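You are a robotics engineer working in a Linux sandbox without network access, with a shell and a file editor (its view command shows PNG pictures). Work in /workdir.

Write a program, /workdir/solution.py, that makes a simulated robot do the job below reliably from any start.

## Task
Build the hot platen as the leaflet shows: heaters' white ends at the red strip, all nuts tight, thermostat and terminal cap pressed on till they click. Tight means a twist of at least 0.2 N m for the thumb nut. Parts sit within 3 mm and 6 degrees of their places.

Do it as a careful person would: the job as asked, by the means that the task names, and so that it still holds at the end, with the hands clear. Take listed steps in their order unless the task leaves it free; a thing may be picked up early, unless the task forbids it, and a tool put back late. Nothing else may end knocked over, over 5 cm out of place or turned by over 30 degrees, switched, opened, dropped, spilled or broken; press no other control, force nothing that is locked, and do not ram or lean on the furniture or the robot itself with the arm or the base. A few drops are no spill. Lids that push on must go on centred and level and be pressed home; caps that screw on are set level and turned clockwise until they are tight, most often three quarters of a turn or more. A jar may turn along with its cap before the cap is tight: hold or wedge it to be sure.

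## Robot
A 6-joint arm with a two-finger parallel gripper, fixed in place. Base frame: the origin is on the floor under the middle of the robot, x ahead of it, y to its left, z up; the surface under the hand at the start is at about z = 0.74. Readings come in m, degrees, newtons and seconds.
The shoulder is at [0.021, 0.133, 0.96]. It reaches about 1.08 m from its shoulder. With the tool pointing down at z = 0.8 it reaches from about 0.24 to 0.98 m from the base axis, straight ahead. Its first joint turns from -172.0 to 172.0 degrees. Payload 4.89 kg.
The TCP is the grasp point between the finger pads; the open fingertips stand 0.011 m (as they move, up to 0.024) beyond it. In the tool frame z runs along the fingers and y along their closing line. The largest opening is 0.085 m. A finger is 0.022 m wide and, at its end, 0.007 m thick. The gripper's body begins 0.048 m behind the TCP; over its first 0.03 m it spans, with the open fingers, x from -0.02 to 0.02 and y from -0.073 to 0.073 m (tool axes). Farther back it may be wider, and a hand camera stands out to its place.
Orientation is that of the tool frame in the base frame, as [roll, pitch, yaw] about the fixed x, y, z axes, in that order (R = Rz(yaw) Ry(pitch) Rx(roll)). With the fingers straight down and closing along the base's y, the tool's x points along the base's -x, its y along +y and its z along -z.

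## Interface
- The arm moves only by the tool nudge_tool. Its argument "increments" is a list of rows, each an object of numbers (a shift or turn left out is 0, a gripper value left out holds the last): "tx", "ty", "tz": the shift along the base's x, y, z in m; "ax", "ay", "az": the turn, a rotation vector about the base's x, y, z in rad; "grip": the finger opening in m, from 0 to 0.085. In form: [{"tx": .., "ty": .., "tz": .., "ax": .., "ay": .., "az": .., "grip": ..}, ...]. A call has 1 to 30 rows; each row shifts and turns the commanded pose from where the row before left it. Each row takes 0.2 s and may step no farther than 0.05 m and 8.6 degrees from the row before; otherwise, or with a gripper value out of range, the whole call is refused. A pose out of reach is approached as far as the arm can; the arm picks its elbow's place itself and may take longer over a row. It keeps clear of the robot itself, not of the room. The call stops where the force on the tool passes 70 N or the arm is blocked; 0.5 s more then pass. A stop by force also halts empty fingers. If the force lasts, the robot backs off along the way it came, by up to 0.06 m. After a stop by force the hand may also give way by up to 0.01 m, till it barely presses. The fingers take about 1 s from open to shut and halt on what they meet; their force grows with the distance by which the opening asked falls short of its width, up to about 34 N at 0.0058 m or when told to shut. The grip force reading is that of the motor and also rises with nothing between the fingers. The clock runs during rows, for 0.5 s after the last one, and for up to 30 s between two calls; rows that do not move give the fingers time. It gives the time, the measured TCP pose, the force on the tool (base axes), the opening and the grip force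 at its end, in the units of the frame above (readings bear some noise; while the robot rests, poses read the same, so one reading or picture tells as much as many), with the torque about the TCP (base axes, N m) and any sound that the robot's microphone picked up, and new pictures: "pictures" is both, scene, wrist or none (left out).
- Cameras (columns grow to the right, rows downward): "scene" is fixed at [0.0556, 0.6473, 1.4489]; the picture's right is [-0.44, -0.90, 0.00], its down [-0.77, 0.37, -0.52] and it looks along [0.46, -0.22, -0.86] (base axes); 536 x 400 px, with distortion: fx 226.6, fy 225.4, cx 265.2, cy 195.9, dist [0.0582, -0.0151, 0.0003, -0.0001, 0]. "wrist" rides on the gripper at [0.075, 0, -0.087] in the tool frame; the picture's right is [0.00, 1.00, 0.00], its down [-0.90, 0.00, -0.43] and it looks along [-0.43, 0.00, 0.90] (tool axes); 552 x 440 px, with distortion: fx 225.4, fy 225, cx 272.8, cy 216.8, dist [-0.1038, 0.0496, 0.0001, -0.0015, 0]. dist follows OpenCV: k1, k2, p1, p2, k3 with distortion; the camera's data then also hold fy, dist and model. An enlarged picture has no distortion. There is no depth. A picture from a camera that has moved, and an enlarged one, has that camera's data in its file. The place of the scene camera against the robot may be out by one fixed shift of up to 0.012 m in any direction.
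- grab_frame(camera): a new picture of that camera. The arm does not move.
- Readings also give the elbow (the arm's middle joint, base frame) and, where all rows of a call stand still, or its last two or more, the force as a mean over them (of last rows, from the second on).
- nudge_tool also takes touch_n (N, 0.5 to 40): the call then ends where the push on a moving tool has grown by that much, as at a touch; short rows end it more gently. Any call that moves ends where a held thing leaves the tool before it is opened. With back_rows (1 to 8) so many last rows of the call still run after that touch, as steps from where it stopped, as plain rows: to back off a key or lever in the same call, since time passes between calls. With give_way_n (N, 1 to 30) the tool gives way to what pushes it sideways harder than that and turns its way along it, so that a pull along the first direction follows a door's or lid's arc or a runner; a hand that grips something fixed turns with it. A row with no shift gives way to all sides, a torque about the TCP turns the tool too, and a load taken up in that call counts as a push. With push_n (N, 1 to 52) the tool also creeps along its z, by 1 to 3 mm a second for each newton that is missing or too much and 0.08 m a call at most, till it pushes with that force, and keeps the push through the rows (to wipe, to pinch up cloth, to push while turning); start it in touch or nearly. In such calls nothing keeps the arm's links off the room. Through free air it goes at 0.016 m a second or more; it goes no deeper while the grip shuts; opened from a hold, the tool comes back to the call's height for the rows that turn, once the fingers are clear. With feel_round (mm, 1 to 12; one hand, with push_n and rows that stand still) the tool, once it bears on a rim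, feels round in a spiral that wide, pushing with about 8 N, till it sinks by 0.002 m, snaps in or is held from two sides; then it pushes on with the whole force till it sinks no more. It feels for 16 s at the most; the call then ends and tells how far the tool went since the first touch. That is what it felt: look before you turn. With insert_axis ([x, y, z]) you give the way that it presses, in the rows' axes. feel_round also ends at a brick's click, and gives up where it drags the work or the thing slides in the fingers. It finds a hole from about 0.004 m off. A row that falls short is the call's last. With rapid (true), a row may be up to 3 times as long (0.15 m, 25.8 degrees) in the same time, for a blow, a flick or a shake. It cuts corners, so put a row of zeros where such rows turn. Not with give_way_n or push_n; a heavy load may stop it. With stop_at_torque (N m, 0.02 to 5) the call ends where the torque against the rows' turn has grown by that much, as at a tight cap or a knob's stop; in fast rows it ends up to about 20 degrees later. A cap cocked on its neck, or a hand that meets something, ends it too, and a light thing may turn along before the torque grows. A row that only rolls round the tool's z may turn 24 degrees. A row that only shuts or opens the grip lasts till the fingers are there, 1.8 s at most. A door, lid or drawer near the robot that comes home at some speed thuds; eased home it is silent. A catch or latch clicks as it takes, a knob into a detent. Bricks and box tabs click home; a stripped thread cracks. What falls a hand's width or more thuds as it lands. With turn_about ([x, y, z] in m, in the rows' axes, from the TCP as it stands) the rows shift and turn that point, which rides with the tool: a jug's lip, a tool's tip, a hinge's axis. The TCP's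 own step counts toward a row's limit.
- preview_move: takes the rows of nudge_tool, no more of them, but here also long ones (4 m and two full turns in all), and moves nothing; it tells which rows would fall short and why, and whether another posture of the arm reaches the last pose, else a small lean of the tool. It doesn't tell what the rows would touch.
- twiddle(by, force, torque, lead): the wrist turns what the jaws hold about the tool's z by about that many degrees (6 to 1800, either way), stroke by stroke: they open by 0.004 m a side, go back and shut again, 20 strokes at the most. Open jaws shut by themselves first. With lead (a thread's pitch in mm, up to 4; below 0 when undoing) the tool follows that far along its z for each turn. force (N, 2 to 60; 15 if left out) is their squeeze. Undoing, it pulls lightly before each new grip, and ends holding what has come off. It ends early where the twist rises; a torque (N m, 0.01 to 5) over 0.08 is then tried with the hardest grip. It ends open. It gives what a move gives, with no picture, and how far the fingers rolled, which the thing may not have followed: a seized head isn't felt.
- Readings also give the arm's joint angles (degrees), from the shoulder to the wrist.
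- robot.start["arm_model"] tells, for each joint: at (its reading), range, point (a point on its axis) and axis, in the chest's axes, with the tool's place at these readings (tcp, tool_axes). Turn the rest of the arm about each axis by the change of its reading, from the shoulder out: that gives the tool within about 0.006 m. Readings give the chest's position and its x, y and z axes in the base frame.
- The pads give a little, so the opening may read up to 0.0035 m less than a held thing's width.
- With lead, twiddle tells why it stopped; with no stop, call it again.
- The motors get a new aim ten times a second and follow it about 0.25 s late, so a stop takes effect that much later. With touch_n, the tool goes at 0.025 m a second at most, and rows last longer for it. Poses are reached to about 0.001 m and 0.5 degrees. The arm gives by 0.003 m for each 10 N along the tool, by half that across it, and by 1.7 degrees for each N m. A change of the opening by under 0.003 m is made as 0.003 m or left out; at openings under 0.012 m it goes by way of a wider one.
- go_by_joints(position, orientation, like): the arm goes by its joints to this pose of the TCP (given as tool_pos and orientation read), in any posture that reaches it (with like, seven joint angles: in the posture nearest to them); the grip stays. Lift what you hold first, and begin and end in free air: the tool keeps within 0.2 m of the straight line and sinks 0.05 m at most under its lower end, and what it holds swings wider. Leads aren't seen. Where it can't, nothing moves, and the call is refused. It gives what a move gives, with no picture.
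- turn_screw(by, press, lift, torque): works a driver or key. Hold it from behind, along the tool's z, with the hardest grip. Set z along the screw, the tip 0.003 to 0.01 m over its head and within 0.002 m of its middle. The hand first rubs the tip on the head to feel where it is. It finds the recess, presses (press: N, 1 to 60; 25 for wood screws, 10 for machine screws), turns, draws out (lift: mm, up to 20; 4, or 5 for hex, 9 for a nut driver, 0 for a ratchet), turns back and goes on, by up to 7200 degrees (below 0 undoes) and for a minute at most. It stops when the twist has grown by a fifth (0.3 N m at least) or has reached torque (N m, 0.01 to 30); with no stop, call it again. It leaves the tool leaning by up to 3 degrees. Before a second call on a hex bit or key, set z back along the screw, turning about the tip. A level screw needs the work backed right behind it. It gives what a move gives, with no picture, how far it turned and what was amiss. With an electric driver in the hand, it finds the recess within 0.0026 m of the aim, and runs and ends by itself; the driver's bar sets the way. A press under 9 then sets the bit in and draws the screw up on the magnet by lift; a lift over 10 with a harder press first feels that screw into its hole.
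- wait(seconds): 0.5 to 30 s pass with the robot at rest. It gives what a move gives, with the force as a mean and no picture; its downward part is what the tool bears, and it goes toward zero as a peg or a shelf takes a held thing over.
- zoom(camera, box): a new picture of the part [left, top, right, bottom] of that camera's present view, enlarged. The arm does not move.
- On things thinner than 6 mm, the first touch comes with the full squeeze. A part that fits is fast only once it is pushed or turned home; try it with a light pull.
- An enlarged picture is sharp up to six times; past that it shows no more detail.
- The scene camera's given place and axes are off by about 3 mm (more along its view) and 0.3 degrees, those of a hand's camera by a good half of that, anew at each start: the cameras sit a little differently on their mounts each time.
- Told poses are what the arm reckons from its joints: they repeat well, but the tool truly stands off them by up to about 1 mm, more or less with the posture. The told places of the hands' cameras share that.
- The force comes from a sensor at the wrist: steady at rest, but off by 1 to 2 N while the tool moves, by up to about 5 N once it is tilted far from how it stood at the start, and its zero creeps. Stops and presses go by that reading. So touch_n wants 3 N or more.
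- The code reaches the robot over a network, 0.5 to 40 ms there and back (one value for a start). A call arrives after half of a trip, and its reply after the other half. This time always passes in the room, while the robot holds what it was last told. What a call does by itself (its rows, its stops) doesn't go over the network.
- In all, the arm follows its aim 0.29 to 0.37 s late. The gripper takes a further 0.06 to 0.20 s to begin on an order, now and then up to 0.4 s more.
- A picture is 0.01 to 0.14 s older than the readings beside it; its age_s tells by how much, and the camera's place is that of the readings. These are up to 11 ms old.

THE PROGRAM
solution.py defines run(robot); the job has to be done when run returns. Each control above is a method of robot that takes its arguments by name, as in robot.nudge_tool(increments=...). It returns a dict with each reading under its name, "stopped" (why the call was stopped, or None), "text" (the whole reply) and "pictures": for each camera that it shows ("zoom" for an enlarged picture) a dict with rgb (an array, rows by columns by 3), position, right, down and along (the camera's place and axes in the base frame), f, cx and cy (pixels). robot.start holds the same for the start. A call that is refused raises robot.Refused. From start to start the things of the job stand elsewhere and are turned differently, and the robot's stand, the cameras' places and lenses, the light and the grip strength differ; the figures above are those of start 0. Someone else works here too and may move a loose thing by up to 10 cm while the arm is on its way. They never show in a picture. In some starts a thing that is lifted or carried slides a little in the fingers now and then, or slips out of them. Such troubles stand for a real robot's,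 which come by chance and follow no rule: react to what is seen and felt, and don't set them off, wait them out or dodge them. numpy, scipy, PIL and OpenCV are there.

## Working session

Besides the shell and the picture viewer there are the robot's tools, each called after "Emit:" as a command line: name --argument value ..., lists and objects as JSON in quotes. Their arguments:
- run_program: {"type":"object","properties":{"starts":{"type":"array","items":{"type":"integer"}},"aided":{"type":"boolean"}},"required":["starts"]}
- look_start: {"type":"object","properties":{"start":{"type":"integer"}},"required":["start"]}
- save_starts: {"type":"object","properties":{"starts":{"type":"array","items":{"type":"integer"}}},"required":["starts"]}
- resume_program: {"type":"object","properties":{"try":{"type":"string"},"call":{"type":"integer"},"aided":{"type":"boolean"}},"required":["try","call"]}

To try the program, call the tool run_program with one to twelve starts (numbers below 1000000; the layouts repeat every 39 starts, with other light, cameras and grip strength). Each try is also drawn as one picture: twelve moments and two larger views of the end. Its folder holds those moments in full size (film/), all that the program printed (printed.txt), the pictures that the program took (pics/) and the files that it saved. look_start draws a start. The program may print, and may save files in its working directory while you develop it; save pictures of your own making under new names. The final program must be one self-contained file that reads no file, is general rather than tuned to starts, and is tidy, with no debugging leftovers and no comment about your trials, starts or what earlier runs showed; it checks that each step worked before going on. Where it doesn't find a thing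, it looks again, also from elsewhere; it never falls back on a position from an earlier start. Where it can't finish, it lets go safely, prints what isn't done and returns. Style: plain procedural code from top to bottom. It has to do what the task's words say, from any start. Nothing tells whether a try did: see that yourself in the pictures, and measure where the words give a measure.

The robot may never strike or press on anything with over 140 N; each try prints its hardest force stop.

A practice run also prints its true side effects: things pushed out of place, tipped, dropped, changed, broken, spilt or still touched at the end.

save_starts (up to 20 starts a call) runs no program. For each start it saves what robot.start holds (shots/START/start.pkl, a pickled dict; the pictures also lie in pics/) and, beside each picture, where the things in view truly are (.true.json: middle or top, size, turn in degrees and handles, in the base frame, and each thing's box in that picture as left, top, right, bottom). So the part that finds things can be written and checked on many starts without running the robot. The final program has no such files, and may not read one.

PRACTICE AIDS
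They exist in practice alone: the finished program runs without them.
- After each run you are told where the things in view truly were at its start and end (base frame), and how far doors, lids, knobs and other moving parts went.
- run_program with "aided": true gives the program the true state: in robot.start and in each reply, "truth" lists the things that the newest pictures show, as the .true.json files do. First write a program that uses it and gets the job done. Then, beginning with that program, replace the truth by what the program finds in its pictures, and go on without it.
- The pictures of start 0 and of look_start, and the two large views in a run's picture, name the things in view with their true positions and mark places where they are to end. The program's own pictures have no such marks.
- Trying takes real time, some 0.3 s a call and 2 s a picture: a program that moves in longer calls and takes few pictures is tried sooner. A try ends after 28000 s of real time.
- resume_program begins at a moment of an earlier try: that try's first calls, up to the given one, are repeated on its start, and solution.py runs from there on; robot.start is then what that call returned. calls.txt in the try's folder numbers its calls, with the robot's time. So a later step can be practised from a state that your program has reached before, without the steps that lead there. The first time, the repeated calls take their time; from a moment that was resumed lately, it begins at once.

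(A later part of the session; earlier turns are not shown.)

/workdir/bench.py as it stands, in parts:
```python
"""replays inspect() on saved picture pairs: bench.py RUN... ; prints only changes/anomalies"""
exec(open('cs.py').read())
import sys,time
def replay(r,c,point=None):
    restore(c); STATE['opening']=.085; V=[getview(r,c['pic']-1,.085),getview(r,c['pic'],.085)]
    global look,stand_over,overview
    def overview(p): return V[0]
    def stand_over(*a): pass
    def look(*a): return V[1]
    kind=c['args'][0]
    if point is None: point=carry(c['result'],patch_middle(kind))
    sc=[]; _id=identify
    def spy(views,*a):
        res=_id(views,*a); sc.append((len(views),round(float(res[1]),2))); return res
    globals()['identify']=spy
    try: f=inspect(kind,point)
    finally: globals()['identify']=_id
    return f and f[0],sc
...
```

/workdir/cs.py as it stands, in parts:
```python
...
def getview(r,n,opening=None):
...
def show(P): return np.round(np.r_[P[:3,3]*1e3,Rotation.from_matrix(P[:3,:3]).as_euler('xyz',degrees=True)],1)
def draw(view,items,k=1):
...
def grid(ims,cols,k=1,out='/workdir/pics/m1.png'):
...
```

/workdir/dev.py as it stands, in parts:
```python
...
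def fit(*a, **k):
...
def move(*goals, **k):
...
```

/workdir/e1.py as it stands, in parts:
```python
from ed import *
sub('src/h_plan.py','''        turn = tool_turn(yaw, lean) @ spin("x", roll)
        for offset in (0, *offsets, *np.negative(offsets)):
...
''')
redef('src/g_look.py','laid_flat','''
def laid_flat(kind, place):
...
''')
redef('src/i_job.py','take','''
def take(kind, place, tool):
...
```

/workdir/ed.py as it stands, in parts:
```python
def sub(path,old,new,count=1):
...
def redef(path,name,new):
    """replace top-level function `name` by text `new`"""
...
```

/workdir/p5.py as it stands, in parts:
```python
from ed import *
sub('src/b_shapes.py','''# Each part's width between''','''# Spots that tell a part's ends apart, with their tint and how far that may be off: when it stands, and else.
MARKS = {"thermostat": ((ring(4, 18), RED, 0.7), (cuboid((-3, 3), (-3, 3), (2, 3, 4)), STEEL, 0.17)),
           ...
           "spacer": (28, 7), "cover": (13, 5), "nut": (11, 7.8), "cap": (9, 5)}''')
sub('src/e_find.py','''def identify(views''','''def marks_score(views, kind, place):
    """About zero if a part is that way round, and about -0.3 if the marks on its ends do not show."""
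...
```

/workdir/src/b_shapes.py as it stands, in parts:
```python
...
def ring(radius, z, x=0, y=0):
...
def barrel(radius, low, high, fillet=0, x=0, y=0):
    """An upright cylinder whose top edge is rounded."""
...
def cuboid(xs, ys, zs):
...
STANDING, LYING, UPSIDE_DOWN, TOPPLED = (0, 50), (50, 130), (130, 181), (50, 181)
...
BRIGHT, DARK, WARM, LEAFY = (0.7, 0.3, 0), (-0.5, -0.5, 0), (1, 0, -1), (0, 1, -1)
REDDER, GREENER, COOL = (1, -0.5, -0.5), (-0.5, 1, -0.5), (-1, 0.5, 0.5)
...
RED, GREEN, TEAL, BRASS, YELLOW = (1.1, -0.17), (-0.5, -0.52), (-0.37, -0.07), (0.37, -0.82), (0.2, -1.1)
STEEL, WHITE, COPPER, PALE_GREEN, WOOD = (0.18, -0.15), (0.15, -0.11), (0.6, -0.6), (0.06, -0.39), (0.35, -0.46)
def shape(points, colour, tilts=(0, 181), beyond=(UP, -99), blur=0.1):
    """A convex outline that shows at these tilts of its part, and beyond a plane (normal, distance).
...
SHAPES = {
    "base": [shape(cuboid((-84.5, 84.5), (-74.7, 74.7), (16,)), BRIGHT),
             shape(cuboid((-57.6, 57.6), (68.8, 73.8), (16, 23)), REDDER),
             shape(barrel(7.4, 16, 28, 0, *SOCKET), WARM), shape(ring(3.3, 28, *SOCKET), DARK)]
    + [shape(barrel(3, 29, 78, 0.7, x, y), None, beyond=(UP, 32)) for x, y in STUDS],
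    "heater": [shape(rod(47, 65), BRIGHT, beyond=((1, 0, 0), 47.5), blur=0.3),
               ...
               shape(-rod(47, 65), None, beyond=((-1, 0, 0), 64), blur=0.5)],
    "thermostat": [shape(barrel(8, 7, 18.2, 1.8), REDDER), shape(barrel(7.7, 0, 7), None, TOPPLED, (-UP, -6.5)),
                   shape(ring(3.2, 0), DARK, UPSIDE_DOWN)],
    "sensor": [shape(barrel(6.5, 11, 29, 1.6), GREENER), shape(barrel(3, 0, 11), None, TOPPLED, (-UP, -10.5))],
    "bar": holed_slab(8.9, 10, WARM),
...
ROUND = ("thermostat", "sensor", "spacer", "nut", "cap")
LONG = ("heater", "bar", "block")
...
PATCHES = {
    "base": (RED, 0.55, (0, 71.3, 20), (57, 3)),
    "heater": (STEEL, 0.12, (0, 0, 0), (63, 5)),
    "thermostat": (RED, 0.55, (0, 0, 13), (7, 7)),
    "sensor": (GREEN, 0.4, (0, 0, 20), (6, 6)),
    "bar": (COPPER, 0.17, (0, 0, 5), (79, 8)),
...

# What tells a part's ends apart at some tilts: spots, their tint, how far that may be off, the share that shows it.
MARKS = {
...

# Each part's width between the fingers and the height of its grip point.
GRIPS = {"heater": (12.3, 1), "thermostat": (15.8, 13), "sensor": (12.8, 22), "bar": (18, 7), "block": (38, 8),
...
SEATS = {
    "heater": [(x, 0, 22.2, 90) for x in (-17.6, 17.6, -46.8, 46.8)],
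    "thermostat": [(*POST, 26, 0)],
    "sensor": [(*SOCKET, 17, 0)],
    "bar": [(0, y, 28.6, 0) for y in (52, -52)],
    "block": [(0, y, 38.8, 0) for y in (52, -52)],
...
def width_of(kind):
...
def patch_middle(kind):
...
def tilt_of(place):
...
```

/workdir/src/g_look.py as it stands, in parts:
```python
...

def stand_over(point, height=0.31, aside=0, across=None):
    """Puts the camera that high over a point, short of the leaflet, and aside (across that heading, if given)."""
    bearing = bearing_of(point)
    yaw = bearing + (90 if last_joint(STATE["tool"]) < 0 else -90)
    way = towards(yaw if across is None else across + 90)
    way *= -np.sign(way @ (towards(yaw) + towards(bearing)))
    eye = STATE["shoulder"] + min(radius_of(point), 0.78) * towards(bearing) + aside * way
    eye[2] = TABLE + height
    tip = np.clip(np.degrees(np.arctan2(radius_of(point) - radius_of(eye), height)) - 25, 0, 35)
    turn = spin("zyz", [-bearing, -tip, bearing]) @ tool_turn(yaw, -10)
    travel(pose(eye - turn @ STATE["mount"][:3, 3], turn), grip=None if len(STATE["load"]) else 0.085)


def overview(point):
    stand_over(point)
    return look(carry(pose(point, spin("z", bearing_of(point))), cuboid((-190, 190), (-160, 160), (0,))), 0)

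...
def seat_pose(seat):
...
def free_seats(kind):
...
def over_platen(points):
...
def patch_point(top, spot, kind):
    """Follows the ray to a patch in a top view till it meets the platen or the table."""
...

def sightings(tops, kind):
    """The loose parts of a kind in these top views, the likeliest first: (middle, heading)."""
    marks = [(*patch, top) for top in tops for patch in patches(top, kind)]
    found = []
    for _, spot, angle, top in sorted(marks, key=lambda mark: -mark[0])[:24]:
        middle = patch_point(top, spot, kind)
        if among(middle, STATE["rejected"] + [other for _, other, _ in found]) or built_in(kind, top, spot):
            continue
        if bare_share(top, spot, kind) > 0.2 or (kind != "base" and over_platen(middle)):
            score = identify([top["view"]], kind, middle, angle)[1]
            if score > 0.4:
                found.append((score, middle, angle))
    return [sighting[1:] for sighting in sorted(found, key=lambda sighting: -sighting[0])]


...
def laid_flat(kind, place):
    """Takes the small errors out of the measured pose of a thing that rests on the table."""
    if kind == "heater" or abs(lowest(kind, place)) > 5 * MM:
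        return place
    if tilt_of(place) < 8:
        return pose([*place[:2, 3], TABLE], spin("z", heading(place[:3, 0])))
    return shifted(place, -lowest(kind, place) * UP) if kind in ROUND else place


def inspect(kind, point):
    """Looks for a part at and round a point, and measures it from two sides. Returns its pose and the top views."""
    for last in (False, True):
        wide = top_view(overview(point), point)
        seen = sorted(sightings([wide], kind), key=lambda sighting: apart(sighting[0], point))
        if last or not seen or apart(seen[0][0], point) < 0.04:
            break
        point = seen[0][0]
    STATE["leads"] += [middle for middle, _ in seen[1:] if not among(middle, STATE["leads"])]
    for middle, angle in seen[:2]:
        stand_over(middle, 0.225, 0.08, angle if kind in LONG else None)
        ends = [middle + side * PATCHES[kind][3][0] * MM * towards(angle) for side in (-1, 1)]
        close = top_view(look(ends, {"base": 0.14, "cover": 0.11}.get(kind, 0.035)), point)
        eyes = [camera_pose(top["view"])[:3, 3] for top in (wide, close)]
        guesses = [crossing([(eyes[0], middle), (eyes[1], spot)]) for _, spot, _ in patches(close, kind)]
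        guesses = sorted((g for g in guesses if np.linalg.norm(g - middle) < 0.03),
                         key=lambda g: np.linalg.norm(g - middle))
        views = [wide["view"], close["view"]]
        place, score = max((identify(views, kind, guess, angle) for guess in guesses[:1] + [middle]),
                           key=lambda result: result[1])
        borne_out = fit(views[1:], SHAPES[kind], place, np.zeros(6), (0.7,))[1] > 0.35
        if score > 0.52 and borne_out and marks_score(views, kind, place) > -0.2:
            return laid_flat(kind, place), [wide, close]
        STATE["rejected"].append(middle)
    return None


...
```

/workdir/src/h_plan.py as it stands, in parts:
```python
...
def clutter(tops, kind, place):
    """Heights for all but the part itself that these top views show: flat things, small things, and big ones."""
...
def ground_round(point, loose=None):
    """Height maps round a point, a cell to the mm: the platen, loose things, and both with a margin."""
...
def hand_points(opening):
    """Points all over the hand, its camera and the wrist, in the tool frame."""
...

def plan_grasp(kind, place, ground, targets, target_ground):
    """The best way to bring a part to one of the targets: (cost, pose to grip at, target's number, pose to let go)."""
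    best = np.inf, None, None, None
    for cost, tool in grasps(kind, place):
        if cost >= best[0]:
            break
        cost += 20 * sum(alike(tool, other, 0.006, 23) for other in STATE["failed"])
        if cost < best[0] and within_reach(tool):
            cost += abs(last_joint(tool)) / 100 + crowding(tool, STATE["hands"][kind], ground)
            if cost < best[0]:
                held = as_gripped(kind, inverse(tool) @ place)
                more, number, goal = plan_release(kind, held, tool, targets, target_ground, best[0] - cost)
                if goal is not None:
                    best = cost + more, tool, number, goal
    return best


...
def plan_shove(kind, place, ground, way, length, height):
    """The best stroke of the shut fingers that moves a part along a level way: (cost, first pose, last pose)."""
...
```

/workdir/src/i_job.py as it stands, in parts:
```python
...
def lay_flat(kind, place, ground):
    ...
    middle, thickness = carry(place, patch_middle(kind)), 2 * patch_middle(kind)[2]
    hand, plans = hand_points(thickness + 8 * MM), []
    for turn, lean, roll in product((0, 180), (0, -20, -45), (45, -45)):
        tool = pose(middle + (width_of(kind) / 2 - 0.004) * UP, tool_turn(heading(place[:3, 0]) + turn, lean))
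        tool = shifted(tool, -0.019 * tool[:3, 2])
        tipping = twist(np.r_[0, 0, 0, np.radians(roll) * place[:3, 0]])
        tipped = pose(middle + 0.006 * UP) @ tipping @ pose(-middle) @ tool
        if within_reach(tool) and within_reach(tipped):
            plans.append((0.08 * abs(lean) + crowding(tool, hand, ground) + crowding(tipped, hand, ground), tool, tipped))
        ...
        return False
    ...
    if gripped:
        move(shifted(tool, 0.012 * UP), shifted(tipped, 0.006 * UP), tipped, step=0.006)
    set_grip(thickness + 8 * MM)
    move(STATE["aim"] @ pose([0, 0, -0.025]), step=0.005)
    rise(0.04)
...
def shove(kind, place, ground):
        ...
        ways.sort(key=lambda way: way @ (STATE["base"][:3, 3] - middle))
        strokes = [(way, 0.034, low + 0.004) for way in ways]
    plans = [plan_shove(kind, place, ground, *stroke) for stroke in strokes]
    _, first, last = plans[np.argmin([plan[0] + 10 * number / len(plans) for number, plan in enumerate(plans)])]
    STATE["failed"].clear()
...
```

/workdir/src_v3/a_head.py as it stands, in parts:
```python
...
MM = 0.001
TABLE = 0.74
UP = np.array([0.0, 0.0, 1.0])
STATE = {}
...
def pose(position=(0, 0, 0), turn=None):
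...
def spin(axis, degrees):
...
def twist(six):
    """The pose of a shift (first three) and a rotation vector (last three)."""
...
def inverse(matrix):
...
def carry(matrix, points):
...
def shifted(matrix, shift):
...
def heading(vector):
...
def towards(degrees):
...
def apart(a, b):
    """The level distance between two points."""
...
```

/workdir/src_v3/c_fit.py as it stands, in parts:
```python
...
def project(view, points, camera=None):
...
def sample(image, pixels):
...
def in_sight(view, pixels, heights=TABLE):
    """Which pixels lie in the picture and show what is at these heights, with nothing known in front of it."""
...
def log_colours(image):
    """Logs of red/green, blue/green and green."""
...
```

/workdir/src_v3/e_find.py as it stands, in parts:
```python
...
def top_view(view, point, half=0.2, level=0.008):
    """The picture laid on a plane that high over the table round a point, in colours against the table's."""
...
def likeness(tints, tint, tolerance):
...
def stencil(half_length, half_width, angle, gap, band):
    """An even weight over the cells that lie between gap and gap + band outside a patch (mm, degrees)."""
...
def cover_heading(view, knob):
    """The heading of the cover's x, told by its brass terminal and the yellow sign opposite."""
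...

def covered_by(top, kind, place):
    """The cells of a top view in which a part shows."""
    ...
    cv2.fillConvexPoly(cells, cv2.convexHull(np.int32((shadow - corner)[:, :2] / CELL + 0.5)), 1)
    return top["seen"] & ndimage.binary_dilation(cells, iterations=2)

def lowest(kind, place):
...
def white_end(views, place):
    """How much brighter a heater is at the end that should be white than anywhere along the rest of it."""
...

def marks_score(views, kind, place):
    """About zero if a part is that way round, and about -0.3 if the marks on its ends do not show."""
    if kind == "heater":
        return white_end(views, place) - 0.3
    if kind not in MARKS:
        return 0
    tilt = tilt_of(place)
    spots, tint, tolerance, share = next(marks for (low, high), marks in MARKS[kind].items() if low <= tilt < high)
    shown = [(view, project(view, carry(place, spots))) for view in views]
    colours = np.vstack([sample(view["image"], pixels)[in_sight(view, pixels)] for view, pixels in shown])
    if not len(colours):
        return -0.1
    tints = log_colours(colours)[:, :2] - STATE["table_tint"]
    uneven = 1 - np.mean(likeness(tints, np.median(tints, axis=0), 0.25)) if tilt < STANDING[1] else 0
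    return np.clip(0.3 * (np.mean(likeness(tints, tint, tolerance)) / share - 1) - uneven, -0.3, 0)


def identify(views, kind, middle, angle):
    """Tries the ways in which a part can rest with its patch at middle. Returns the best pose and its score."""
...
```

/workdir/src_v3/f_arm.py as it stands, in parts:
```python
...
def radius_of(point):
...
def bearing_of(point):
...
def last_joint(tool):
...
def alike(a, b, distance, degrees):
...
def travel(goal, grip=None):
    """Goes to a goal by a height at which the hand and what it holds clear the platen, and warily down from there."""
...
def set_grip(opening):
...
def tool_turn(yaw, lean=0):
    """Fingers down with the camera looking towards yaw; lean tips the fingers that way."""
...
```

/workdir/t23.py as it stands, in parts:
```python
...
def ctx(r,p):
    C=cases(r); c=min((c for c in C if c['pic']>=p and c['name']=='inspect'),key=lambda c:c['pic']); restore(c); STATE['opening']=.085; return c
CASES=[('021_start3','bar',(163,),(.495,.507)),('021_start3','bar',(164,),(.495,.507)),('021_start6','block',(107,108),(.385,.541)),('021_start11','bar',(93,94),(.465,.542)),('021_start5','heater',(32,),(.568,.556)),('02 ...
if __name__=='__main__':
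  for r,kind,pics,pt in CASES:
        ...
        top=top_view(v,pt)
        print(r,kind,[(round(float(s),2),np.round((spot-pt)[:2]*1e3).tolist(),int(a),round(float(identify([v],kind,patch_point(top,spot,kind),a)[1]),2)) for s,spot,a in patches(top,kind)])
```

```bash
cd /workdir && cat > e2.py <<'EOF'
from ed import *
sub('src/b_shapes.py','''    "thermostat": [shape(barrel(8, 7, 18.2, 1.8), REDDER), shape(barrel(7.7, 0, 7), None, TOPPLED, (-UP, -6.5)),
                   shape(ring(3.2, 0), DARK, UPSIDE_DOWN)],
''','''    "thermostat": [shape(barrel(8, 7, 18.2, 1.8), REDDER, (0, LYING[1])),
                   shape(barrel(8, 7, 18.2, 1.8), REDDER, UPSIDE_DOWN, (UP, 8)),
                   shape(barrel(7.7, 0, 7), None, TOPPLED, (-UP, -6.5)), shape(ring(3.2, 0), DARK, UPSIDE_DOWN)],
''')
s=open('src/b_shapes.py').read()
a=s.index("# What tells a part's ends apart"); b=s.index("# Each part's width between")
s=s[:a]+'''# What tells a part's ends apart: the tilts, spots, their tint, how far that may be off, the share that shows it.
MARKS = {
    "thermostat": [(STANDING, ring(4, 18), RED, 0.7, 1), (LYING, cuboid((-3, 3), (-3, 3), (2, 3, 4)), STEEL, 0.17, 1),
                   (LYING, cuboid((-3, 3), (-3, 3), (11, 13, 15)), RED, 0.6, 0.7),
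                   (UPSIDE_DOWN, ring(8, 13), RED, 0.6, 0.1)],
    "sensor": [(STANDING, np.vstack([ring(radius, 29) for radius in (1, 2.5, 4)]), GREEN, 0.5, 1),
               (TOPPLED, cuboid((0,), (0,), range(2, 9)), STEEL, 0.17, 1)],
}

'''+s[b:]
open('src/b_shapes.py','w').write(s)
redef('src/e_find.py','marks_score','''
def marks_score(views, kind, place):
    """About zero if a part is that way round, and about -0.3 if the marks on its ends do not show."""
    if kind == "heater":
        return white_end(views, place) - 0.3
    score = 0
    for tilts, spots, tint, tolerance, share in MARKS.get(kind, ()):
        if not tilts[0] <= tilt_of(place) < tilts[1]:
            continue
        shown = [(view, project(view, carry(place, spots))) for view in views]
        colours = np.vstack([sample(view["image"], pixels)[in_sight(view, pixels)] for view, pixels in shown])
        if not len(colours):
            return -0.1
        tints = log_colours(colours)[:, :2] - STATE["table_tint"]
        uneven = 1 - np.mean(likeness(tints, np.median(tints, axis=0), 0.25)) if tilts == STANDING else 0
        score += min(0.3 * (np.mean(likeness(tints, tint, tolerance)) / share - 1) - uneven, 0)
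    return max(score, -0.3)
''')
redef('src/e_find.py','patches','''
def colour_match(top, kind):
    """How well each cell of a top view has a part's colour, and how much of that may be owed to a seated one."""
    matching = likeness(top["tint"], *PATCHES[kind][:2]) * top["seen"]
    seated = np.zeros_like(top["seen"])
    if kind == "cap":
        matching *= np.clip(-4 * top["shade"] - 1.6, 0, 1)
    if kind == "heater":
        # On the plate, steel shows only by being darker.
        plate = covered_by(top, "base", STATE["base"]) & (matching > 0)
        if plate.any():
            matching[plate] *= np.clip(6 * (np.percentile(top["shade"][plate], 80) - top["shade"][plate]) - 1, 0, 1)
    if kind in LONG:
        for seat in set(SEATS[kind]) - set(free_seats(kind)):
            seated |= covered_by(top, kind, seat_pose(seat), 0)
    return np.float32(matching), np.float32(matching * seated)


def patches(top, kind):
    """Places in a top view whose colour and size are a part's, the best first: (strength, spot, heading)."""
    size = PATCHES[kind][3]
    matching, seated = colour_match(top, kind)
    angles = [0] if size[0] == size[1] else np.arange(0, 180, 4)
    answers = []
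    for angle in angles:
        inside, around = (cv2.filter2D(cells, -1, stencil(*size, angle, *band), borderType=cv2.BORDER_CONSTANT)
                          for cells, band in ((matching - 0.7 * seated, (-20, 20)), (matching - seated, (5, 7))))
        answers.append(inside - 1.5 * around)
    best, turns = np.max(answers, axis=0), np.argmax(answers, axis=0)
    found = []
    while best.max() > 0.3 and len(found) < 6:
        cell = np.unravel_index(np.argmax(best), best.shape)
        spot, angle = top["spots"][cell], angles[turns[cell]]
        local = np.abs((top["spots"] - spot) @ spin("z", angle)) / MM
        near = (local[..., 0] < 1.3 * size[0] + 4) & (local[..., 1] < size[1] + 6)
        if len(angles) == 1:
            spot = np.average(top["spots"][near], axis=0, weights=matching[near])
        found.append((best[cell], spot, angle))
        best[near] = 0
    if kind == "thermostat":
        # Upside down it shows nothing but its steel foot, and looks like a spacer.
        found += [(strength / 3, spot, 0) for strength, spot, _ in patches(top, "spacer") if not over_platen(spot)]
    return found
''')
sub('src/e_find.py','def covered_by(top, kind, place):','def covered_by(top, kind, place, margin=2):')
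sub('src/e_find.py','''    return top["seen"] & ndimage.binary_dilation(cells, iterations=2)''','''    return top["seen"] & (cv2.dilate(cells, None, iterations=margin) > 0)''')
redef('src/e_find.py','identify','''
def resting_turns(kind, angle):
    """The ways in which a part can rest when its patch has that heading, the usual ones first."""
    turns = [spin("z", angle)]
    if kind in ("base", "heater"):
        turns += [spin("z", angle + more) for more in (180, -2.5, 2.5, 177.5, 182.5)]
    if kind in LONG:
        turns += [turn @ spin("y", slope) for turn in turns[:2] for slope in (-8, 8, -18, 18)]
    if kind in ("bar", "block"):
        turns.append(spin("xz", [90, angle]))
    if kind in ROUND:
        turns += [spin("yz", [90, lie]) for lie in range(0, 180 if kind == "spacer" else 360, 20)]
        turns += [spin("x", 180)] * (kind != "spacer")
    return turns


def identify(views, kind, middle, angle):
    """Tries the ways in which a part can rest with its patch at middle. Returns the best pose and its score."""
    def attempt(guess):
        tilt = tilt_of(guess)
        if kind in ROUND:
            freedom = (4, 4, 4, 15, 6, 0) if LYING[0] < tilt < LYING[1] else (4, 4, 4, 1, 1, 0)
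        else:
            freedom = (4, 4, 4, 6 if tilt > 2 and kind != "heater" else 1, 6 if tilt > 2 or kind == "heater" else 1, 4)
        reaches = {"cover": (12, 8, 5), "base": (9, 6), "block": (9, 6), "bar": (7, 5)}.get(kind, ())
        place, score = fit(views, SHAPES[kind], guess, freedom, reaches + (4, 2.5, 1.5, 0.7))
        sunk = len(views) > 1 and lowest(kind, place) < -4 * MM
        return place, 0.0 if sunk else score + marks_score(views, kind, place)

    def merit(result):
        return result[1] - 0.1 * (tilt_of(result[0]) > STANDING[1]) - 0.05 * (tilt_of(result[0]) > 4)

    results = []
    for turn in resting_turns(kind, cover_heading(views[0], middle) if kind == "cover" else angle):
        results.append(attempt(pose(middle - turn @ patch_middle(kind), turn)))
        if len(results) == 1 + (kind in ("base", "heater")) and max(map(merit, results)) > 0.8:
            return max(results, key=merit)
    results += [attempt(place) for place, _ in sorted(results, key=merit)[-3:]]
    return max(results, key=merit)
''')
sub('src/g_look.py','''    if tilt_of(place) < 8:
''','''    if tilt_of(place) < (8 if kind in ROUND else 3):
''')
EOF
python e2.py && cat >> t23.py <<'EOF'
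    if len(V)>1:
        import sys; sys.argv=['x']; src=open('bench.py').read(); exec(src[src.index('def replay'):src.index("if __name__")])
        P,sc=replay(r,dict(c,pic=pics[1],args=(kind,)),pt); print('    ->',P is not None and show(P),sc)
EOF
sed -i "s/('021_start10','thermostat',(59,61),None)/('021_start10','thermostat',(60,61),None)/" t23.py; time python t23.py
```

```text
021_start3 bar [(0.92, [6.0, 6.0], 120, 0.81), (0.35, [58.0, -88.0], 120, 0.4)]
021_start3 bar [(0.93, [10.0, -4.0], 120, 1.0)]
021_start6 block [(0.95, [22.0, 2.0], 168, 0.89)]
021_start6 block [(0.68, [18.0, 12.0], 172, 0.91)]
    -> [403.2 544.2 762.1  -0.4  16.1 166.8] [(1, 0.89), (2, 0.85), (2, 0.85)]
021_start11 bar [(0.92, [0.0, 0.0], 140, 0.94)]
021_start11 bar [(0.95, [6.0, 6.0], 144, 1.0)]
    -> [465.4 540.8 761.4   2.6  11.2 141.4] [(1, 0.94), (2, 1.0), (2, 1.0)]
021_start5 heater [(0.69, [-10.0, -18.0], 24, 0.46), (0.32, [26.0, 26.0], 132, 0.13)]
021_start9 heater [(0.87, [2.0, 0.0], 44, 0.95), (0.42, [-58.0, -62.0], 48, -0.07), (0.37, [-50.0, -16.0], 44, 0.31), (0.33, [-58.0, -42.0], 4, 0.04), (0.31, [70.0, 56.0], 36, -0.34), (0.3, [160.0, 20.0], 48, 0.05)]
021_start16 nut [(0.99, [45.0, -120.0], 0, 0.84), (0.8, [52.0, 119.0], 0, 0.39), (0.69, [-0.0, 1.0], 0, 0.62)]
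021_start10 thermostat [(0.48, [-82.0, -56.0], 0, 0.71), (0.35, [-92.0, -45.0], 0, 0.53), (0.32, [11.0, 1.0], 0, 0.38), (0.26, [93.0, -0.0], 0, 0.08), (0.25, [-8.0, -34.0], 0, 0.32), (0.21, [70.0, 18.0], 0, 0.12), (0.2, [55.0, 30.0], 0, 0.14)]
021_start10 thermostat [(0.32, [11.0, 1.0], 0, 0.4), (0.25, [-8.0, -35.0], 0, 0.37), (0.19, [86.0, 5.0], 0, 0.05), (0.18, [120.0, 35.0], 0, -0.29), (0.14, [15.0, 70.0], 0, -0.15)]
    -> False [(1, 0.38), (1, 0.08), (1, 0.32), (1, 0.12), (1, 0.14)]
real	0m9.196s
user	0m9.278s
sys	0m0.108s
```

```bash
cd /workdir && cat > t24.py <<'EOF'
src=open('t23.py').read(); exec(src[:src.index("if __name__")])
r='021_start10'; c=ctx(r,60); V=[getview(r,p,.085) for p in (60,61)]; pt=c['result'][:3,3]; print(c['truth']['centre'],c['truth'].get('tilt'),show(c['result']))
T=pose(np.array(c['truth']['centre'])+[0,0,.009],spin('x',180)); ims=[]
for vs in (V[:1],V[1:],V):
    P,s=fit(vs,SHAPES['thermostat'],T,(4,4,4,1,1,0),(4,2.5,1.5,.7)); print(show(P),s,marks_score(vs,'thermostat',P))
for v in V:
    im=draw(v,[(SHAPES['thermostat'],P)],3); u=(project(v,P[:3,3])*3).astype(int); ims.append(im[max(u[1]-150,0):u[1]+150,max(u[0]-150,0):u[0]+150])
    top=top_view(v,pt); s,spot,a=[p for p in patches(top,'thermostat') if apart(p[1],pt)<.02][0]; m=patch_point(top,spot,'thermostat'); print(m,[show(x) if i==0 else x for i,x in enumerate(identify([v],'thermostat',m,0))])
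r='021_start5'; c=ctx(r,32); v=getview(r,32,.085); pt=np.array([.568,.556,.75]); top=top_view(v,pt); s,spot,a=patches(top,'heater')[0]
P,s=identify([v],'heater',patch_point(top,spot,'heater'),a); print(show(P),s,marks_score([v],'heater',P))
im=draw(v,[(SHAPES['heater'],P)],2); u=(project(v,P[:3,3])*2).astype(int); ims.append(im[u[1]-150:u[1]+150,u[0]-220:u[0]+220])
grid(ims,3)
EOF
python t24.py
```

```text
Traceback (most recent call last):
  File "/workdir/t24.py", line 2, in <module>
    r='021_start10'; c=ctx(r,60); V=[getview(r,p,.085) for p in (60,61)]; pt=c['result'][:3,3]; print(c['truth']['centre'],c['truth'].get('tilt'),show(c['result']))
                                                                                                      ~~~~~~~~~~^^^^^^^^^^
TypeError: 'NoneType' object is not subscriptable
```

View /workdir/pics/m1.png

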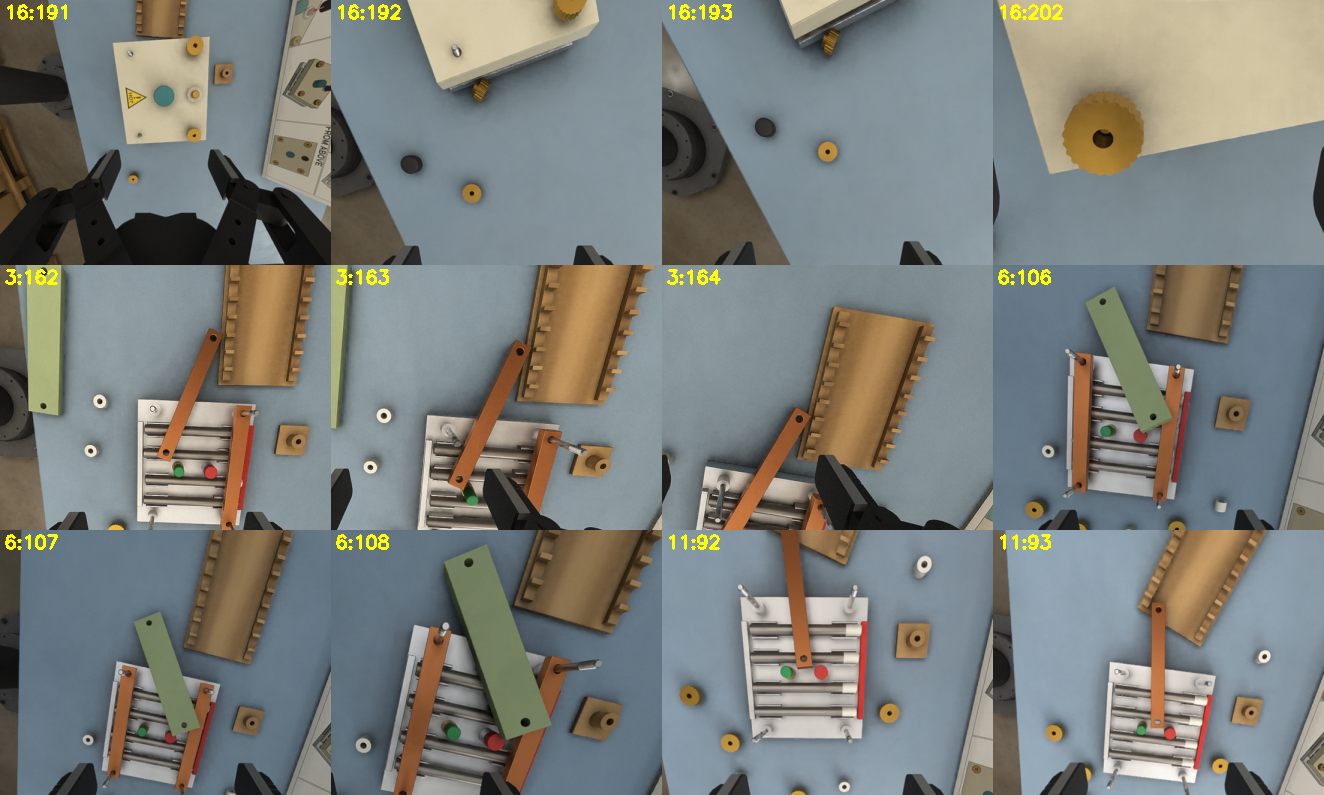

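```bash
cd /workdir && cat > t24.py <<'EOF'
src=open('t23.py').read(); exec(src[:src.index("if __name__")])
r='021_start10'; c=ctx(r,60); V=[getview(r,p,.085) for p in (59,61)]; pt=c['result'][:3,3]; print(show(c['result']))
T=pose([*pt[:2],.758],spin('x',180)); ims=[]
for vs in (V[:1],V[1:],V):
    P,s=fit(vs,SHAPES['thermostat'],T,(4,4,4,1,1,0),(6,4,2.5,1.5,.7)); print(show(P),s,marks_score(vs,'thermostat',P))
for v in V:
    im=draw(v,[(SHAPES['thermostat'],P)],3); u=(project(v,P[:3,3])*3).astype(int); ims.append(im[max(u[1]-120,0):u[1]+120,max(u[0]-120,0):u[0]+120])
    top=top_view(v,pt); s,spot,a=[p for p in patches(top,'thermostat') if apart(p[1],pt)<.02][0]; m=patch_point(top,spot,'thermostat'); print(m*1e3,[show(x) if i==0 else x for i,x in enumerate(identify([v],'thermostat',m,0))])
r='021_start5'; c=ctx(r,32); v=getview(r,32,.085); pt=np.array([.568,.556,.75]); top=top_view(v,pt); s,spot,a=patches(top,'heater')[0]
P,s=identify([v],'heater',patch_point(top,spot,'heater'),a); print(show(P),s,marks_score([v],'heater',P))
im=draw(v,[(SHAPES['heater'],P)],2); u=(project(v,P[:3,3])*2).astype(int); ims.append(im[u[1]-120:u[1]+120,u[0]-220:u[0]+220])
grid(ims,3)
EOF
python t24.py
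```

```text
[ 735.2  593.8  748.7  177.5   87.6 -175.9]
[734.4 594.6 757.7 180.    0.   -0. ] 0.46113821721076964 -0.3
[ 732.7  593.8  756.9 -180.    -0.    -0. ] 0.2802187210321426 -0.3
[ 733.9  594.   755.8 -180.     0.     0. ] 0.2900866522254615 -0.3
[744.57 593.59 753.  ] [array([ 742.5,  591.7,  764.5, -180. ,   -0. ,   -0. ]), np.float64(0.536734693877551)]
[742.47 594.53 753.  ] [array([743.4, 594.7, 740.4,  -0. ,   0.1,  -0. ]), np.float64(0.4014925373134329)]
[ 557.4  537.8  766.3   -0.    -2.5 -155.8] 0.4623292869673591 -0.20529968
```

View /workdir/pics/m1.png

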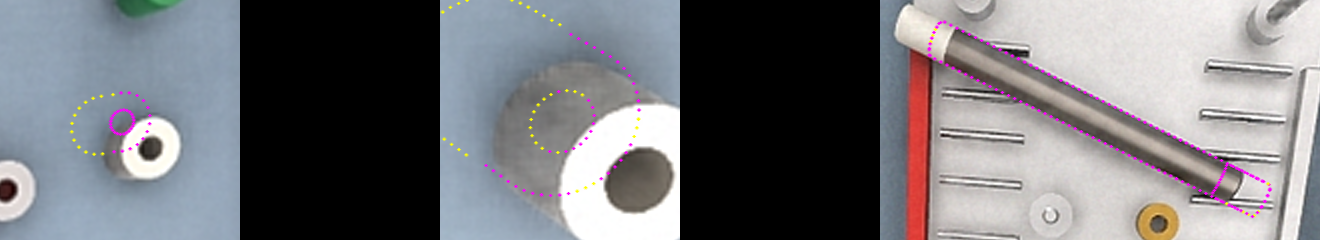

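```bash
cd /workdir && cat > e3.py <<'EOF'
from ed import *
sub('src/e_find.py','''    results = []
    for turn in resting_turns(kind, cover_heading(views[0], middle) if kind == "cover" else angle):
        results.append(attempt(pose(middle - turn @ patch_middle(kind), turn)))
''','''    turns = resting_turns(kind, cover_heading(views[0], middle) if kind == "cover" else angle)
    # A heater's white end is no part of its patch on the bright plate.
    centres = [patch_middle(kind)] + [np.array([-0.009, 0, 0])] * (kind == "heater" and bool(over_platen(middle)))
    results = []
    for centre, turn in product(centres, turns):
        results.append(attempt(pose(middle - turn @ centre, turn)))
''')
sub('src/g_look.py','''        if score > 0.52 and borne_out and marks_score(views, kind, place) > -0.2:
''','''        if score > 0.52 and borne_out and marks_score(views, kind, place) > -0.2 and not in_a_seat(kind, place):
''')
sub('src/g_look.py','''def sightings(tops, kind):''','''def in_a_seat(kind, place):
    """Whether a measured pose is that of a part which has been placed already."""
    offsets = [inverse(seat_pose(seat)) @ place for other, seat in STATE["placed"] if other == kind]
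    return any(np.all(np.abs(offset[:3, 3]) < [0.03 if kind in LONG else 0.005, 0.004, 0.005])
               and (kind in ROUND or abs(offset[1, 0]) < 0.05) for offset in offsets)


def sightings(tops, kind):''')
redef('src/g_look.py','stand_over','''
def stand_over(point, height=0.31, aside=0, across=None):
    """Puts the camera that high over a point, short of the leaflet, and aside (across that heading, if given)."""
    bearing = bearing_of(point)
    yaw = bearing + (90 if last_joint(STATE["tool"]) < 0 else -90)
    to_platen = STATE["base"][:3, 3] - point if aside and not free_seats("cover") else UP
    if 0.08 < np.linalg.norm(to_platen) < 0.135 and towards(yaw) @ to_platen < -0.02:
        yaw += 180
    way = towards(yaw if across is None else across + 90)
    way *= -np.sign(way @ (towards(yaw) + towards(bearing)))
    eye = STATE["shoulder"] + min(radius_of(point), 0.78) * towards(bearing) + aside * way
    eye[2] = TABLE + height
    tip = np.clip(np.degrees(np.arctan2(radius_of(point) - radius_of(eye), height)) - 25, 0, 35)
    turn = spin("zyz", [-bearing, -tip, bearing]) @ tool_turn(yaw, -10)
    travel(pose(eye - turn @ STATE["mount"][:3, 3], turn), grip=None if len(STATE["load"]) else 0.085)
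''')
sub('src/h_plan.py','''        cost += 20 * sum(alike(tool, other, 0.006, 23) for other in STATE["failed"])
''','''        cost += sum(20 * overlap(kind, tool, other) for other in STATE["failed"])
''')
sub('src/h_plan.py','''def plan_grasp(''','''def overlap(kind, tool, other):
    """How nearly the fingertips come down on the same spots in two grasps, from 0 to 1."""
    tips = [(0, side * (width_of(kind) / 2 + 0.006), 0.022) for side in (-1, 1)]
    return max(0, 1 - min(apart(a, b) for a, b in product(carry(tool, tips), carry(other, tips))) / 0.028)


def plan_grasp(''')
sub('src/i_job.py','''    for turn, lean, roll in product((0, 180), (0, -20, -45), (45, -45)):
        tool = pose(middle + (width_of(kind) / 2 - 0.004) * UP, tool_turn(heading(place[:3, 0]) + turn, lean))
        tool = shifted(tool, -0.019 * tool[:3, 2])
        tipping = twist(np.r_[0, 0, 0, np.radians(roll) * place[:3, 0]])
        tipped = pose(middle + 0.006 * UP) @ tipping @ pose(-middle) @ tool
''','''    for turn, lean, roll in product((0, 180), (0, -20, -45), (47, -47)):
        tool = pose(middle + (width_of(kind) / 2 - 0.001) * UP, tool_turn(heading(place[:3, 0]) + turn, lean))
        tool = shifted(tool, -0.019 * tool[:3, 2])
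        tipped = pose(middle) @ twist(np.r_[0, 0, 0, np.radians(roll) * place[:3, 0]]) @ pose(-middle) @ tool
        sunk = lowest(kind, place) - lowest(kind, tipped @ inverse(tool) @ place)
        tipped = shifted(tipped, (sunk + 1.5 * MM) * UP)
''')
sub('src/i_job.py','''    hand, plans = hand_points(thickness + 8 * MM), []''','''    hand, plans = hand_points(thickness + 5 * MM), []''')
sub('src/i_job.py','''        move(shifted(tool, 0.012 * UP), shifted(tipped, 0.006 * UP), tipped, step=0.006)
    set_grip(thickness + 8 * MM)
''','''        move(shifted(tool, 0.01 * UP), shifted(tipped, 0.01 * UP), step=0.006)
        move(tipped, step=0.003, touch_n=4)
    set_grip(thickness + 5 * MM)
''')
EOF
python e3.py; sed -i "s/('021_start10','thermostat',(60,61),None)/('021_start10','thermostat',(59,61),(.648,.542))/" t23.py; python t23.py | tail -7 | cut -c1-260
cat > t25.py <<'EOF'
src=open('t23.py').read(); exec(src[:src.index("if __name__")])
import time
r='021_start2'; c=ctx(r,48); place=c['result']; V=[getview(r,p,.085) for p in (47,48)]; pt=c['args'][1]
tops=[top_view(v,pt) for v in V]; ground=ground_round(pt,clutter(tops,'heater',place)); print(show(inverse(STATE['base'])@place))
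along=towards(heading(place[:3,0]))
for way in (along,-along):
    for L in (.034,.022,.012):
        t=time.time(); p=plan_shove('heater',place,ground,way,L,lowest('heater',place)+.004); print(way,L,p[0],p[1] is not None and show(inverse(STATE['base'])@p[1]),round(time.time()-t,1))
EOF
python t25.py; diff <(sed -n '/^def plan_shove/,$p' src_v2/h_plan.py) <(sed -n '/^def plan_shove/,$p' src/h_plan.py); sed -n '/^def shove/,/^# ---/p' src_v2/i_job.py
```

```text
    -> [465.4 540.8 761.4   2.6  11.2 141.4] [(1, 0.94), (2, 1.0), (2, 1.0)]
021_start5 heater [(0.69, [-10.0, -18.0], 24, 1.05), (0.32, [26.0, 26.0], 132, 0.13)]
021_start9 heater [(0.87, [2.0, 0.0], 44, 0.95), (0.42, [-58.0, -62.0], 48, -0.07), (0.37, [-50.0, -16.0], 44, 0.31), (0.33, [-58.0, -42.0], 4, 0.12), (0.31, [70.0, 56.0], 36, -0.34), (0.3, [160.0, 20.0], 48, 0.05)]
021_start16 nut [(0.99, [45.0, -120.0], 0, 0.84), (0.8, [52.0, 119.0], 0, 0.39), (0.69, [-0.0, 1.0], 0, 0.62)]
021_start10 thermostat [(0.6, [-67.0, 68.0], 0, 0.41), (0.57, [1.0, -0.0], 0, 0.47), (0.48, [-54.0, 54.0], 0, 0.34), (0.47, [-10.0, 10.0], 0, 0.38), (0.47, [-40.0, 40.0], 0, 0.28), (0.46, [-24.0, 24.0], 0, 0.37), (0.33, [89.0, -138.0], 0, 0.56), (0.33, [98.0, 
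021_start10 thermostat [(0.32, [98.0, 53.0], 0, 0.4), (0.25, [80.0, 17.0], 0, 0.37), (0.19, [174.0, 57.0], 0, 0.05), (0.15, [102.0, 122.0], 0, -0.16)]
    -> False [(1, 0.38), (1, 0.11), (1, 0.32), (1, 0.13), (1, 0.13)]
[-90.9  18.1   7.5   0.    0.1 -90.1]
[-0.71 -0.71  0.  ] 0.034 inf False 0.1
[-0.71 -0.71  0.  ] 0.022 inf False 0.1
[-0.71 -0.71  0.  ] 0.012 9.31342719484915 [ -96.7  107.6   29.2 -180.    -0.   105.9] 0.1
[ 0.71  0.71 -0.  ] 0.034 inf False 0.1
[ 0.71  0.71 -0.  ] 0.022 inf False 0.1
[ 0.71  0.71 -0.  ] 0.012 inf False 0.1
2,3c2
<     """The best stroke of the shut fingers that moves a long part along a level way: (cost, first pose, last pose)."""
<     points = carry(place, points_of(kind))
---
>     """The best stroke of the shut fingers that moves a part along a level way: (cost, first pose, last pose)."""
5c4,6
<     behind = middle + (np.min((points - middle) @ way) - 0.012) * way
---
>     extent = (carry(place, points_of(kind)) - middle) @ way
>     ahead = middle + np.outer(extent.max() + np.linspace(0, length, 8), way)
>     ahead[:, 2] = TABLE + lowest(kind, place) + 2 * MM
7c8
<     for swing, lean, side in product((0, -8, 8, -16, 16, 90, -90, 180), (0, -20, -45, -55), (0, -4, 4, -8, 8)):
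---
>     for swing, lean, side in product((0, -8, 8, -16, 16, 90, -90, 180), (0, -20, -45, -55), (0, -3, 3, -6, 6)):
10c11
<         spot = behind + side * MM * np.cross(UP, way) - np.max(tips @ way) * way
---
>         spot = middle + (extent.min() - 0.012 - np.max(tips @ way)) * way + side * MM * np.cross(UP, way)
13c14
<         cost = 0.08 * abs(lean) + 0.3 * abs(side)
---
>         cost = 0.08 * abs(lean) + 0.5 * abs(side) + 3 * min(crowding(np.eye(4), ahead, ground), 10)
def shove(kind, place, ground):
    """Tips a long part over if it stands on its edge, draws it in if it is far, else slides it out lengthways."""
    middle = carry(place, patch_middle(kind))
    along = towards(heading(place[:3, 0]))
    across = np.cross(UP, along)
    low = lowest(kind, place)
    if tilt_of(place) > LYING[0]:
        strokes = [(side * across, 0.022, low + width_of(kind) - 0.005) for side in (1, -1)]
    elif radius_of(middle) > 0.9:
        strokes = [(-np.sign(across @ towards(bearing_of(middle))) * across, 0.06, low + 0.003)]
    else:
        sides = sorted((1, -1), key=lambda side: side * along @ (STATE["base"][:3, 3] - middle))
        strokes = [(side * along, 0.06, low + 0.004) for side in sides]
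    plans = [plan_shove(kind, place, ground, *stroke) for stroke in strokes]
    _, first, last = plans[np.argmin([plan[0] + 30 * number for number, plan in enumerate(plans)])]
    if first is None or travel(drawn_in(shifted(first, 0.035 * UP)), grip=0):
        return
    if not move(first, step=0.005, touch_n=7):
        move(last, step=0.005, touch_n=8)
        move(changed(STATE["aim"], 0.08 * difference(last, first)))
    rise(0.04)


# ---------------------------------------------------------------- finishing and checking a part in its seat
```

```bash
cd /workdir && cat > t24.py <<'EOF'
src=open('t23.py').read(); exec(src[:src.index("if __name__")])
r='021_start10'; c=ctx(r,60); V=[getview(r,p,.085) for p in (59,61)]; pt=np.array([.727,.559,.75])
T=pose([*pt[:2],.758],spin('x',180)); ims=[]
for vs in (V[:1],V[1:],V):
    P,s=fit(vs,SHAPES['thermostat'],T,(4,4,4,1,1,0),(6,4,2.5,1.5,.7)); print(show(P),s,marks_score(vs,'thermostat',P))
for v in V:
    im=draw(v,[(SHAPES['thermostat'],P)],3); u=(project(v,P[:3,3])*3).astype(int); ims.append(im[max(u[1]-160,0):u[1]+160,max(u[0]-160,0):u[0]+160])
    top=top_view(v,pt); s,spot,a=[p for p in patches(top,'thermostat') if apart(p[1],pt)<.02][0]; m=patch_point(top,spot,'thermostat'); print(m*1e3,[show(x) if i==0 else x for i,x in enumerate(identify([v],'thermostat',m,0))])
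    px=project(v,carry(P,ring(8,13))); t=log_colours(sample(v['image'],px))[:,:2]-STATE['table_tint']; print(t[np.argsort(t[:,0])[-12:]].T)
grid(ims,3)
EOF
python t24.py
```

```text
[721.7 559.8 758.2 179.9   0.2  -0. ] 1.0 -0.1558539362119755
[720.7 560.  760.1 180.    0.   -0. ] 0.9567069017758932 0
[721.6 559.9 758.5 180.    0.3  -0. ] 0.9721962247935818 0
[722.26 560.23 753.  ] [array([720.1, 558.5, 765.3, 180. ,   0.1,  -0. ]), np.float64(0.7675676978301669)]
[[0.35 0.37 0.38 0.4  0.43 0.43 0.46 0.47 0.48 0.49 0.49 0.51]
 [0.01 0.07 0.04 0.02 0.02 0.03 0.02 0.   0.04 0.02 0.02 0.02]]
[724.72 559.55 753.  ] [array([720.4, 560.1, 743.5,   0. ,   0.1,   0. ]), np.float64(0.3713579126275503)]
[[ 0.84  0.85  0.88  0.88  0.88  0.89  1.18  1.26  1.34  1.35  1.38  1.38]
 [-0.05 -0.03 -0.02 -0.05 -0.03 -0.04 -0.17 -0.22 -0.22 -0.23 -0.23 -0.23]]
```

View /workdir/pics/m1.png

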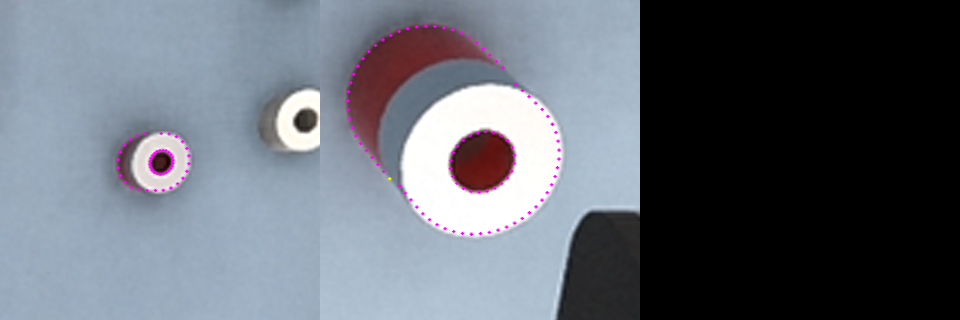

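```bash
cd /workdir && python - <<'EOF'
from ed import *
sub('src/h_plan.py','(0, -3, 3, -6, 6)):','(0, -4, 4, -8, 8)):')
sub('src/h_plan.py','0.5 * abs(side)','0.4 * abs(side)')
sub('src/i_job.py','''        strokes = [(way, 0.034, low + 0.004) for way in ways]
''','''        strokes = [(way, length, low + 0.004) for length in (0.06 if kind in LONG else 0.034, 0.02) for way in ways]
''')
sub('src/i_job.py','plan[0] + 10 * number / len(plans)','plan[0] + 25 * number / len(plans)')
EOF
sed -i "s/(59,61),(.648,.542))/(59,61),(.722,.56))/" t23.py; python t23.py | tail -1 | cut -c1-260; sed -i 's/for L in (.034,.022,.012)/for L in (.06,.02)/' t25.py; python t25.py
sed -i 's/Pool(8)/Pool(2)/' cross.py; time OMP_NUM_THREADS=1 python cross.py 019_start0 019_start5 019_start6 019_start13 020_start19 020_start50 020_start87
```

```text
    -> False [(1, 0.38), (1, 0.11), (1, 0.32), (1, 0.11), (1, 0.13)]
[-90.9  18.1   7.5   0.    0.1 -90.1]
[-0.71 -0.71  0.  ] 0.06 17.042723620895714 [-98.7 102.1  29.2 180.   -0.  179.9] 0.1
[-0.71 -0.71  0.  ] 0.02 8.26542922642612 [-98.7 102.1  29.2 180.   -0.  179.9] 0.1
[ 0.71  0.71 -0.  ] 0.06 12.350317084389697 [-99.  -65.9  29.2 180.   -0.  179.9] 0.1
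[ 0.71  0.71 -0.  ] 0.02 14.419249577612128 [-99.  -65.9  29.2 180.   -0.  179.9] 0.1
019_start0 36 []
019_start5 34 []
019_start6 39 ['block as heater p90 tilt0 d139 0.61']
019_start13 34 ['bar as heater p68 tilt1 d141 0.68']
020_start19 54 []
020_start50 85 ['bar as heater p124 tilt1 d142 0.67']
020_start87 59 []
real	1m46.616s
user	3m14.047s
sys	0m0.612s
```

```bash
cd /workdir && (OMP_NUM_THREADS=1 python bench.py "kind in LONG or tilt>20 or kind=='thermostat'" 019_start0 019_start8 019_start17 019_start2 020_start45 020_start58 > b1.txt &  OMP_NUM_THREADS=1 python bench.py "kind in LONG or tilt>20 or kind=='thermostat'" 019_start11 019_start16 020_start50 020_start91 020_start96 020_start18 020_start87 > b2.txt; wait); cat b1.txt b2.txt | sed 's/ [a-z][a-z][0-9]*:\(0.[7-9][0-9]\|1...\)\/\(0.[7-9][0-9]\|1...\)\( \|$\)\([^TE]\|$\)/ \4/g' | sed 's/ [a-z][a-z][0-9]*:\(0.[7-9][0-9]\|1...\)\/\(0.[7-9][0-9]\|1...\)\( \|$\)\([^TE]\|$\)/ \4/g'
```

```text
start0 he41:0.92/0.79 th59:0.63/0.92 bl94:0.82/0.77
start17 he45:0.79/0.83 se59:0.47/0.87 se67:0.47/0.70 bl95:1.00/1.00
start2 he47:0.90/0.67 ba78:0.93/1.00 ca188:1.00/1.00 
start8 he37:1.02/0.95 he57:1.10/0.98 he68:1.08/0.95 ERR2.1 he91:0.99/0.93 he109:1.07/1.00 heater p136 LOST [(1, 0.7), (1, 0.48), (2, 0.44), (2, 0.44), (2, 0.46)] he192:1.10/0.89 
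start45 he41:1.12/0.84 th63:0.67/0.93 ba121:1.00/1.00 sp197:0.83/1.00 nu244:0.88/0.89 nu264:0.86/0.88 nu284:0.88/0.92
start58 he40:0.94/0.79 he66:0.84/1.03 ba104:0.86/0.93 ba118:1.00/1.00 ba121:1.00/0.97 ERR2.0 ba130:1.00/0.98 ERR2.2 ba143:1.00/0.99 
start11 he40:1.04/1.01 ba75:0.95/0.93 
start16 he43:0.88/0.84 bl78:0.91/0.99 
start18 he38:1.03/0.93 he61:0.93/1.05 th80:0.57/0.92 sensor p91 LOST [(1, 0.4)] bl120:0.91/0.96
start50 he43:0.80/0.83 th50:0.60/0.92 th55:0.67/0.96 th65:0.57/0.90 se76:0.65/0.85 se102:0.58/0.81 ba124:0.98/0.96 sp169:0.87/1.00 nu235:0.95/0.80 nu259:0.95/0.79 nu271:0.93/0.69 nu295:0.96/0.86 
start87 he44:0.86/0.87 th51:0.60/0.97 bl87:0.87/0.83 sp118:0.83/0.92 sp162:0.99/0.90 
start91 he46:1.00/0.93 th57:0.66/0.90 se94:0.61/0.84 se100:0.54/0.88 bl129:0.89/0.95 sp194:0.83/1.00
start96 he45:0.91/0.96 
```

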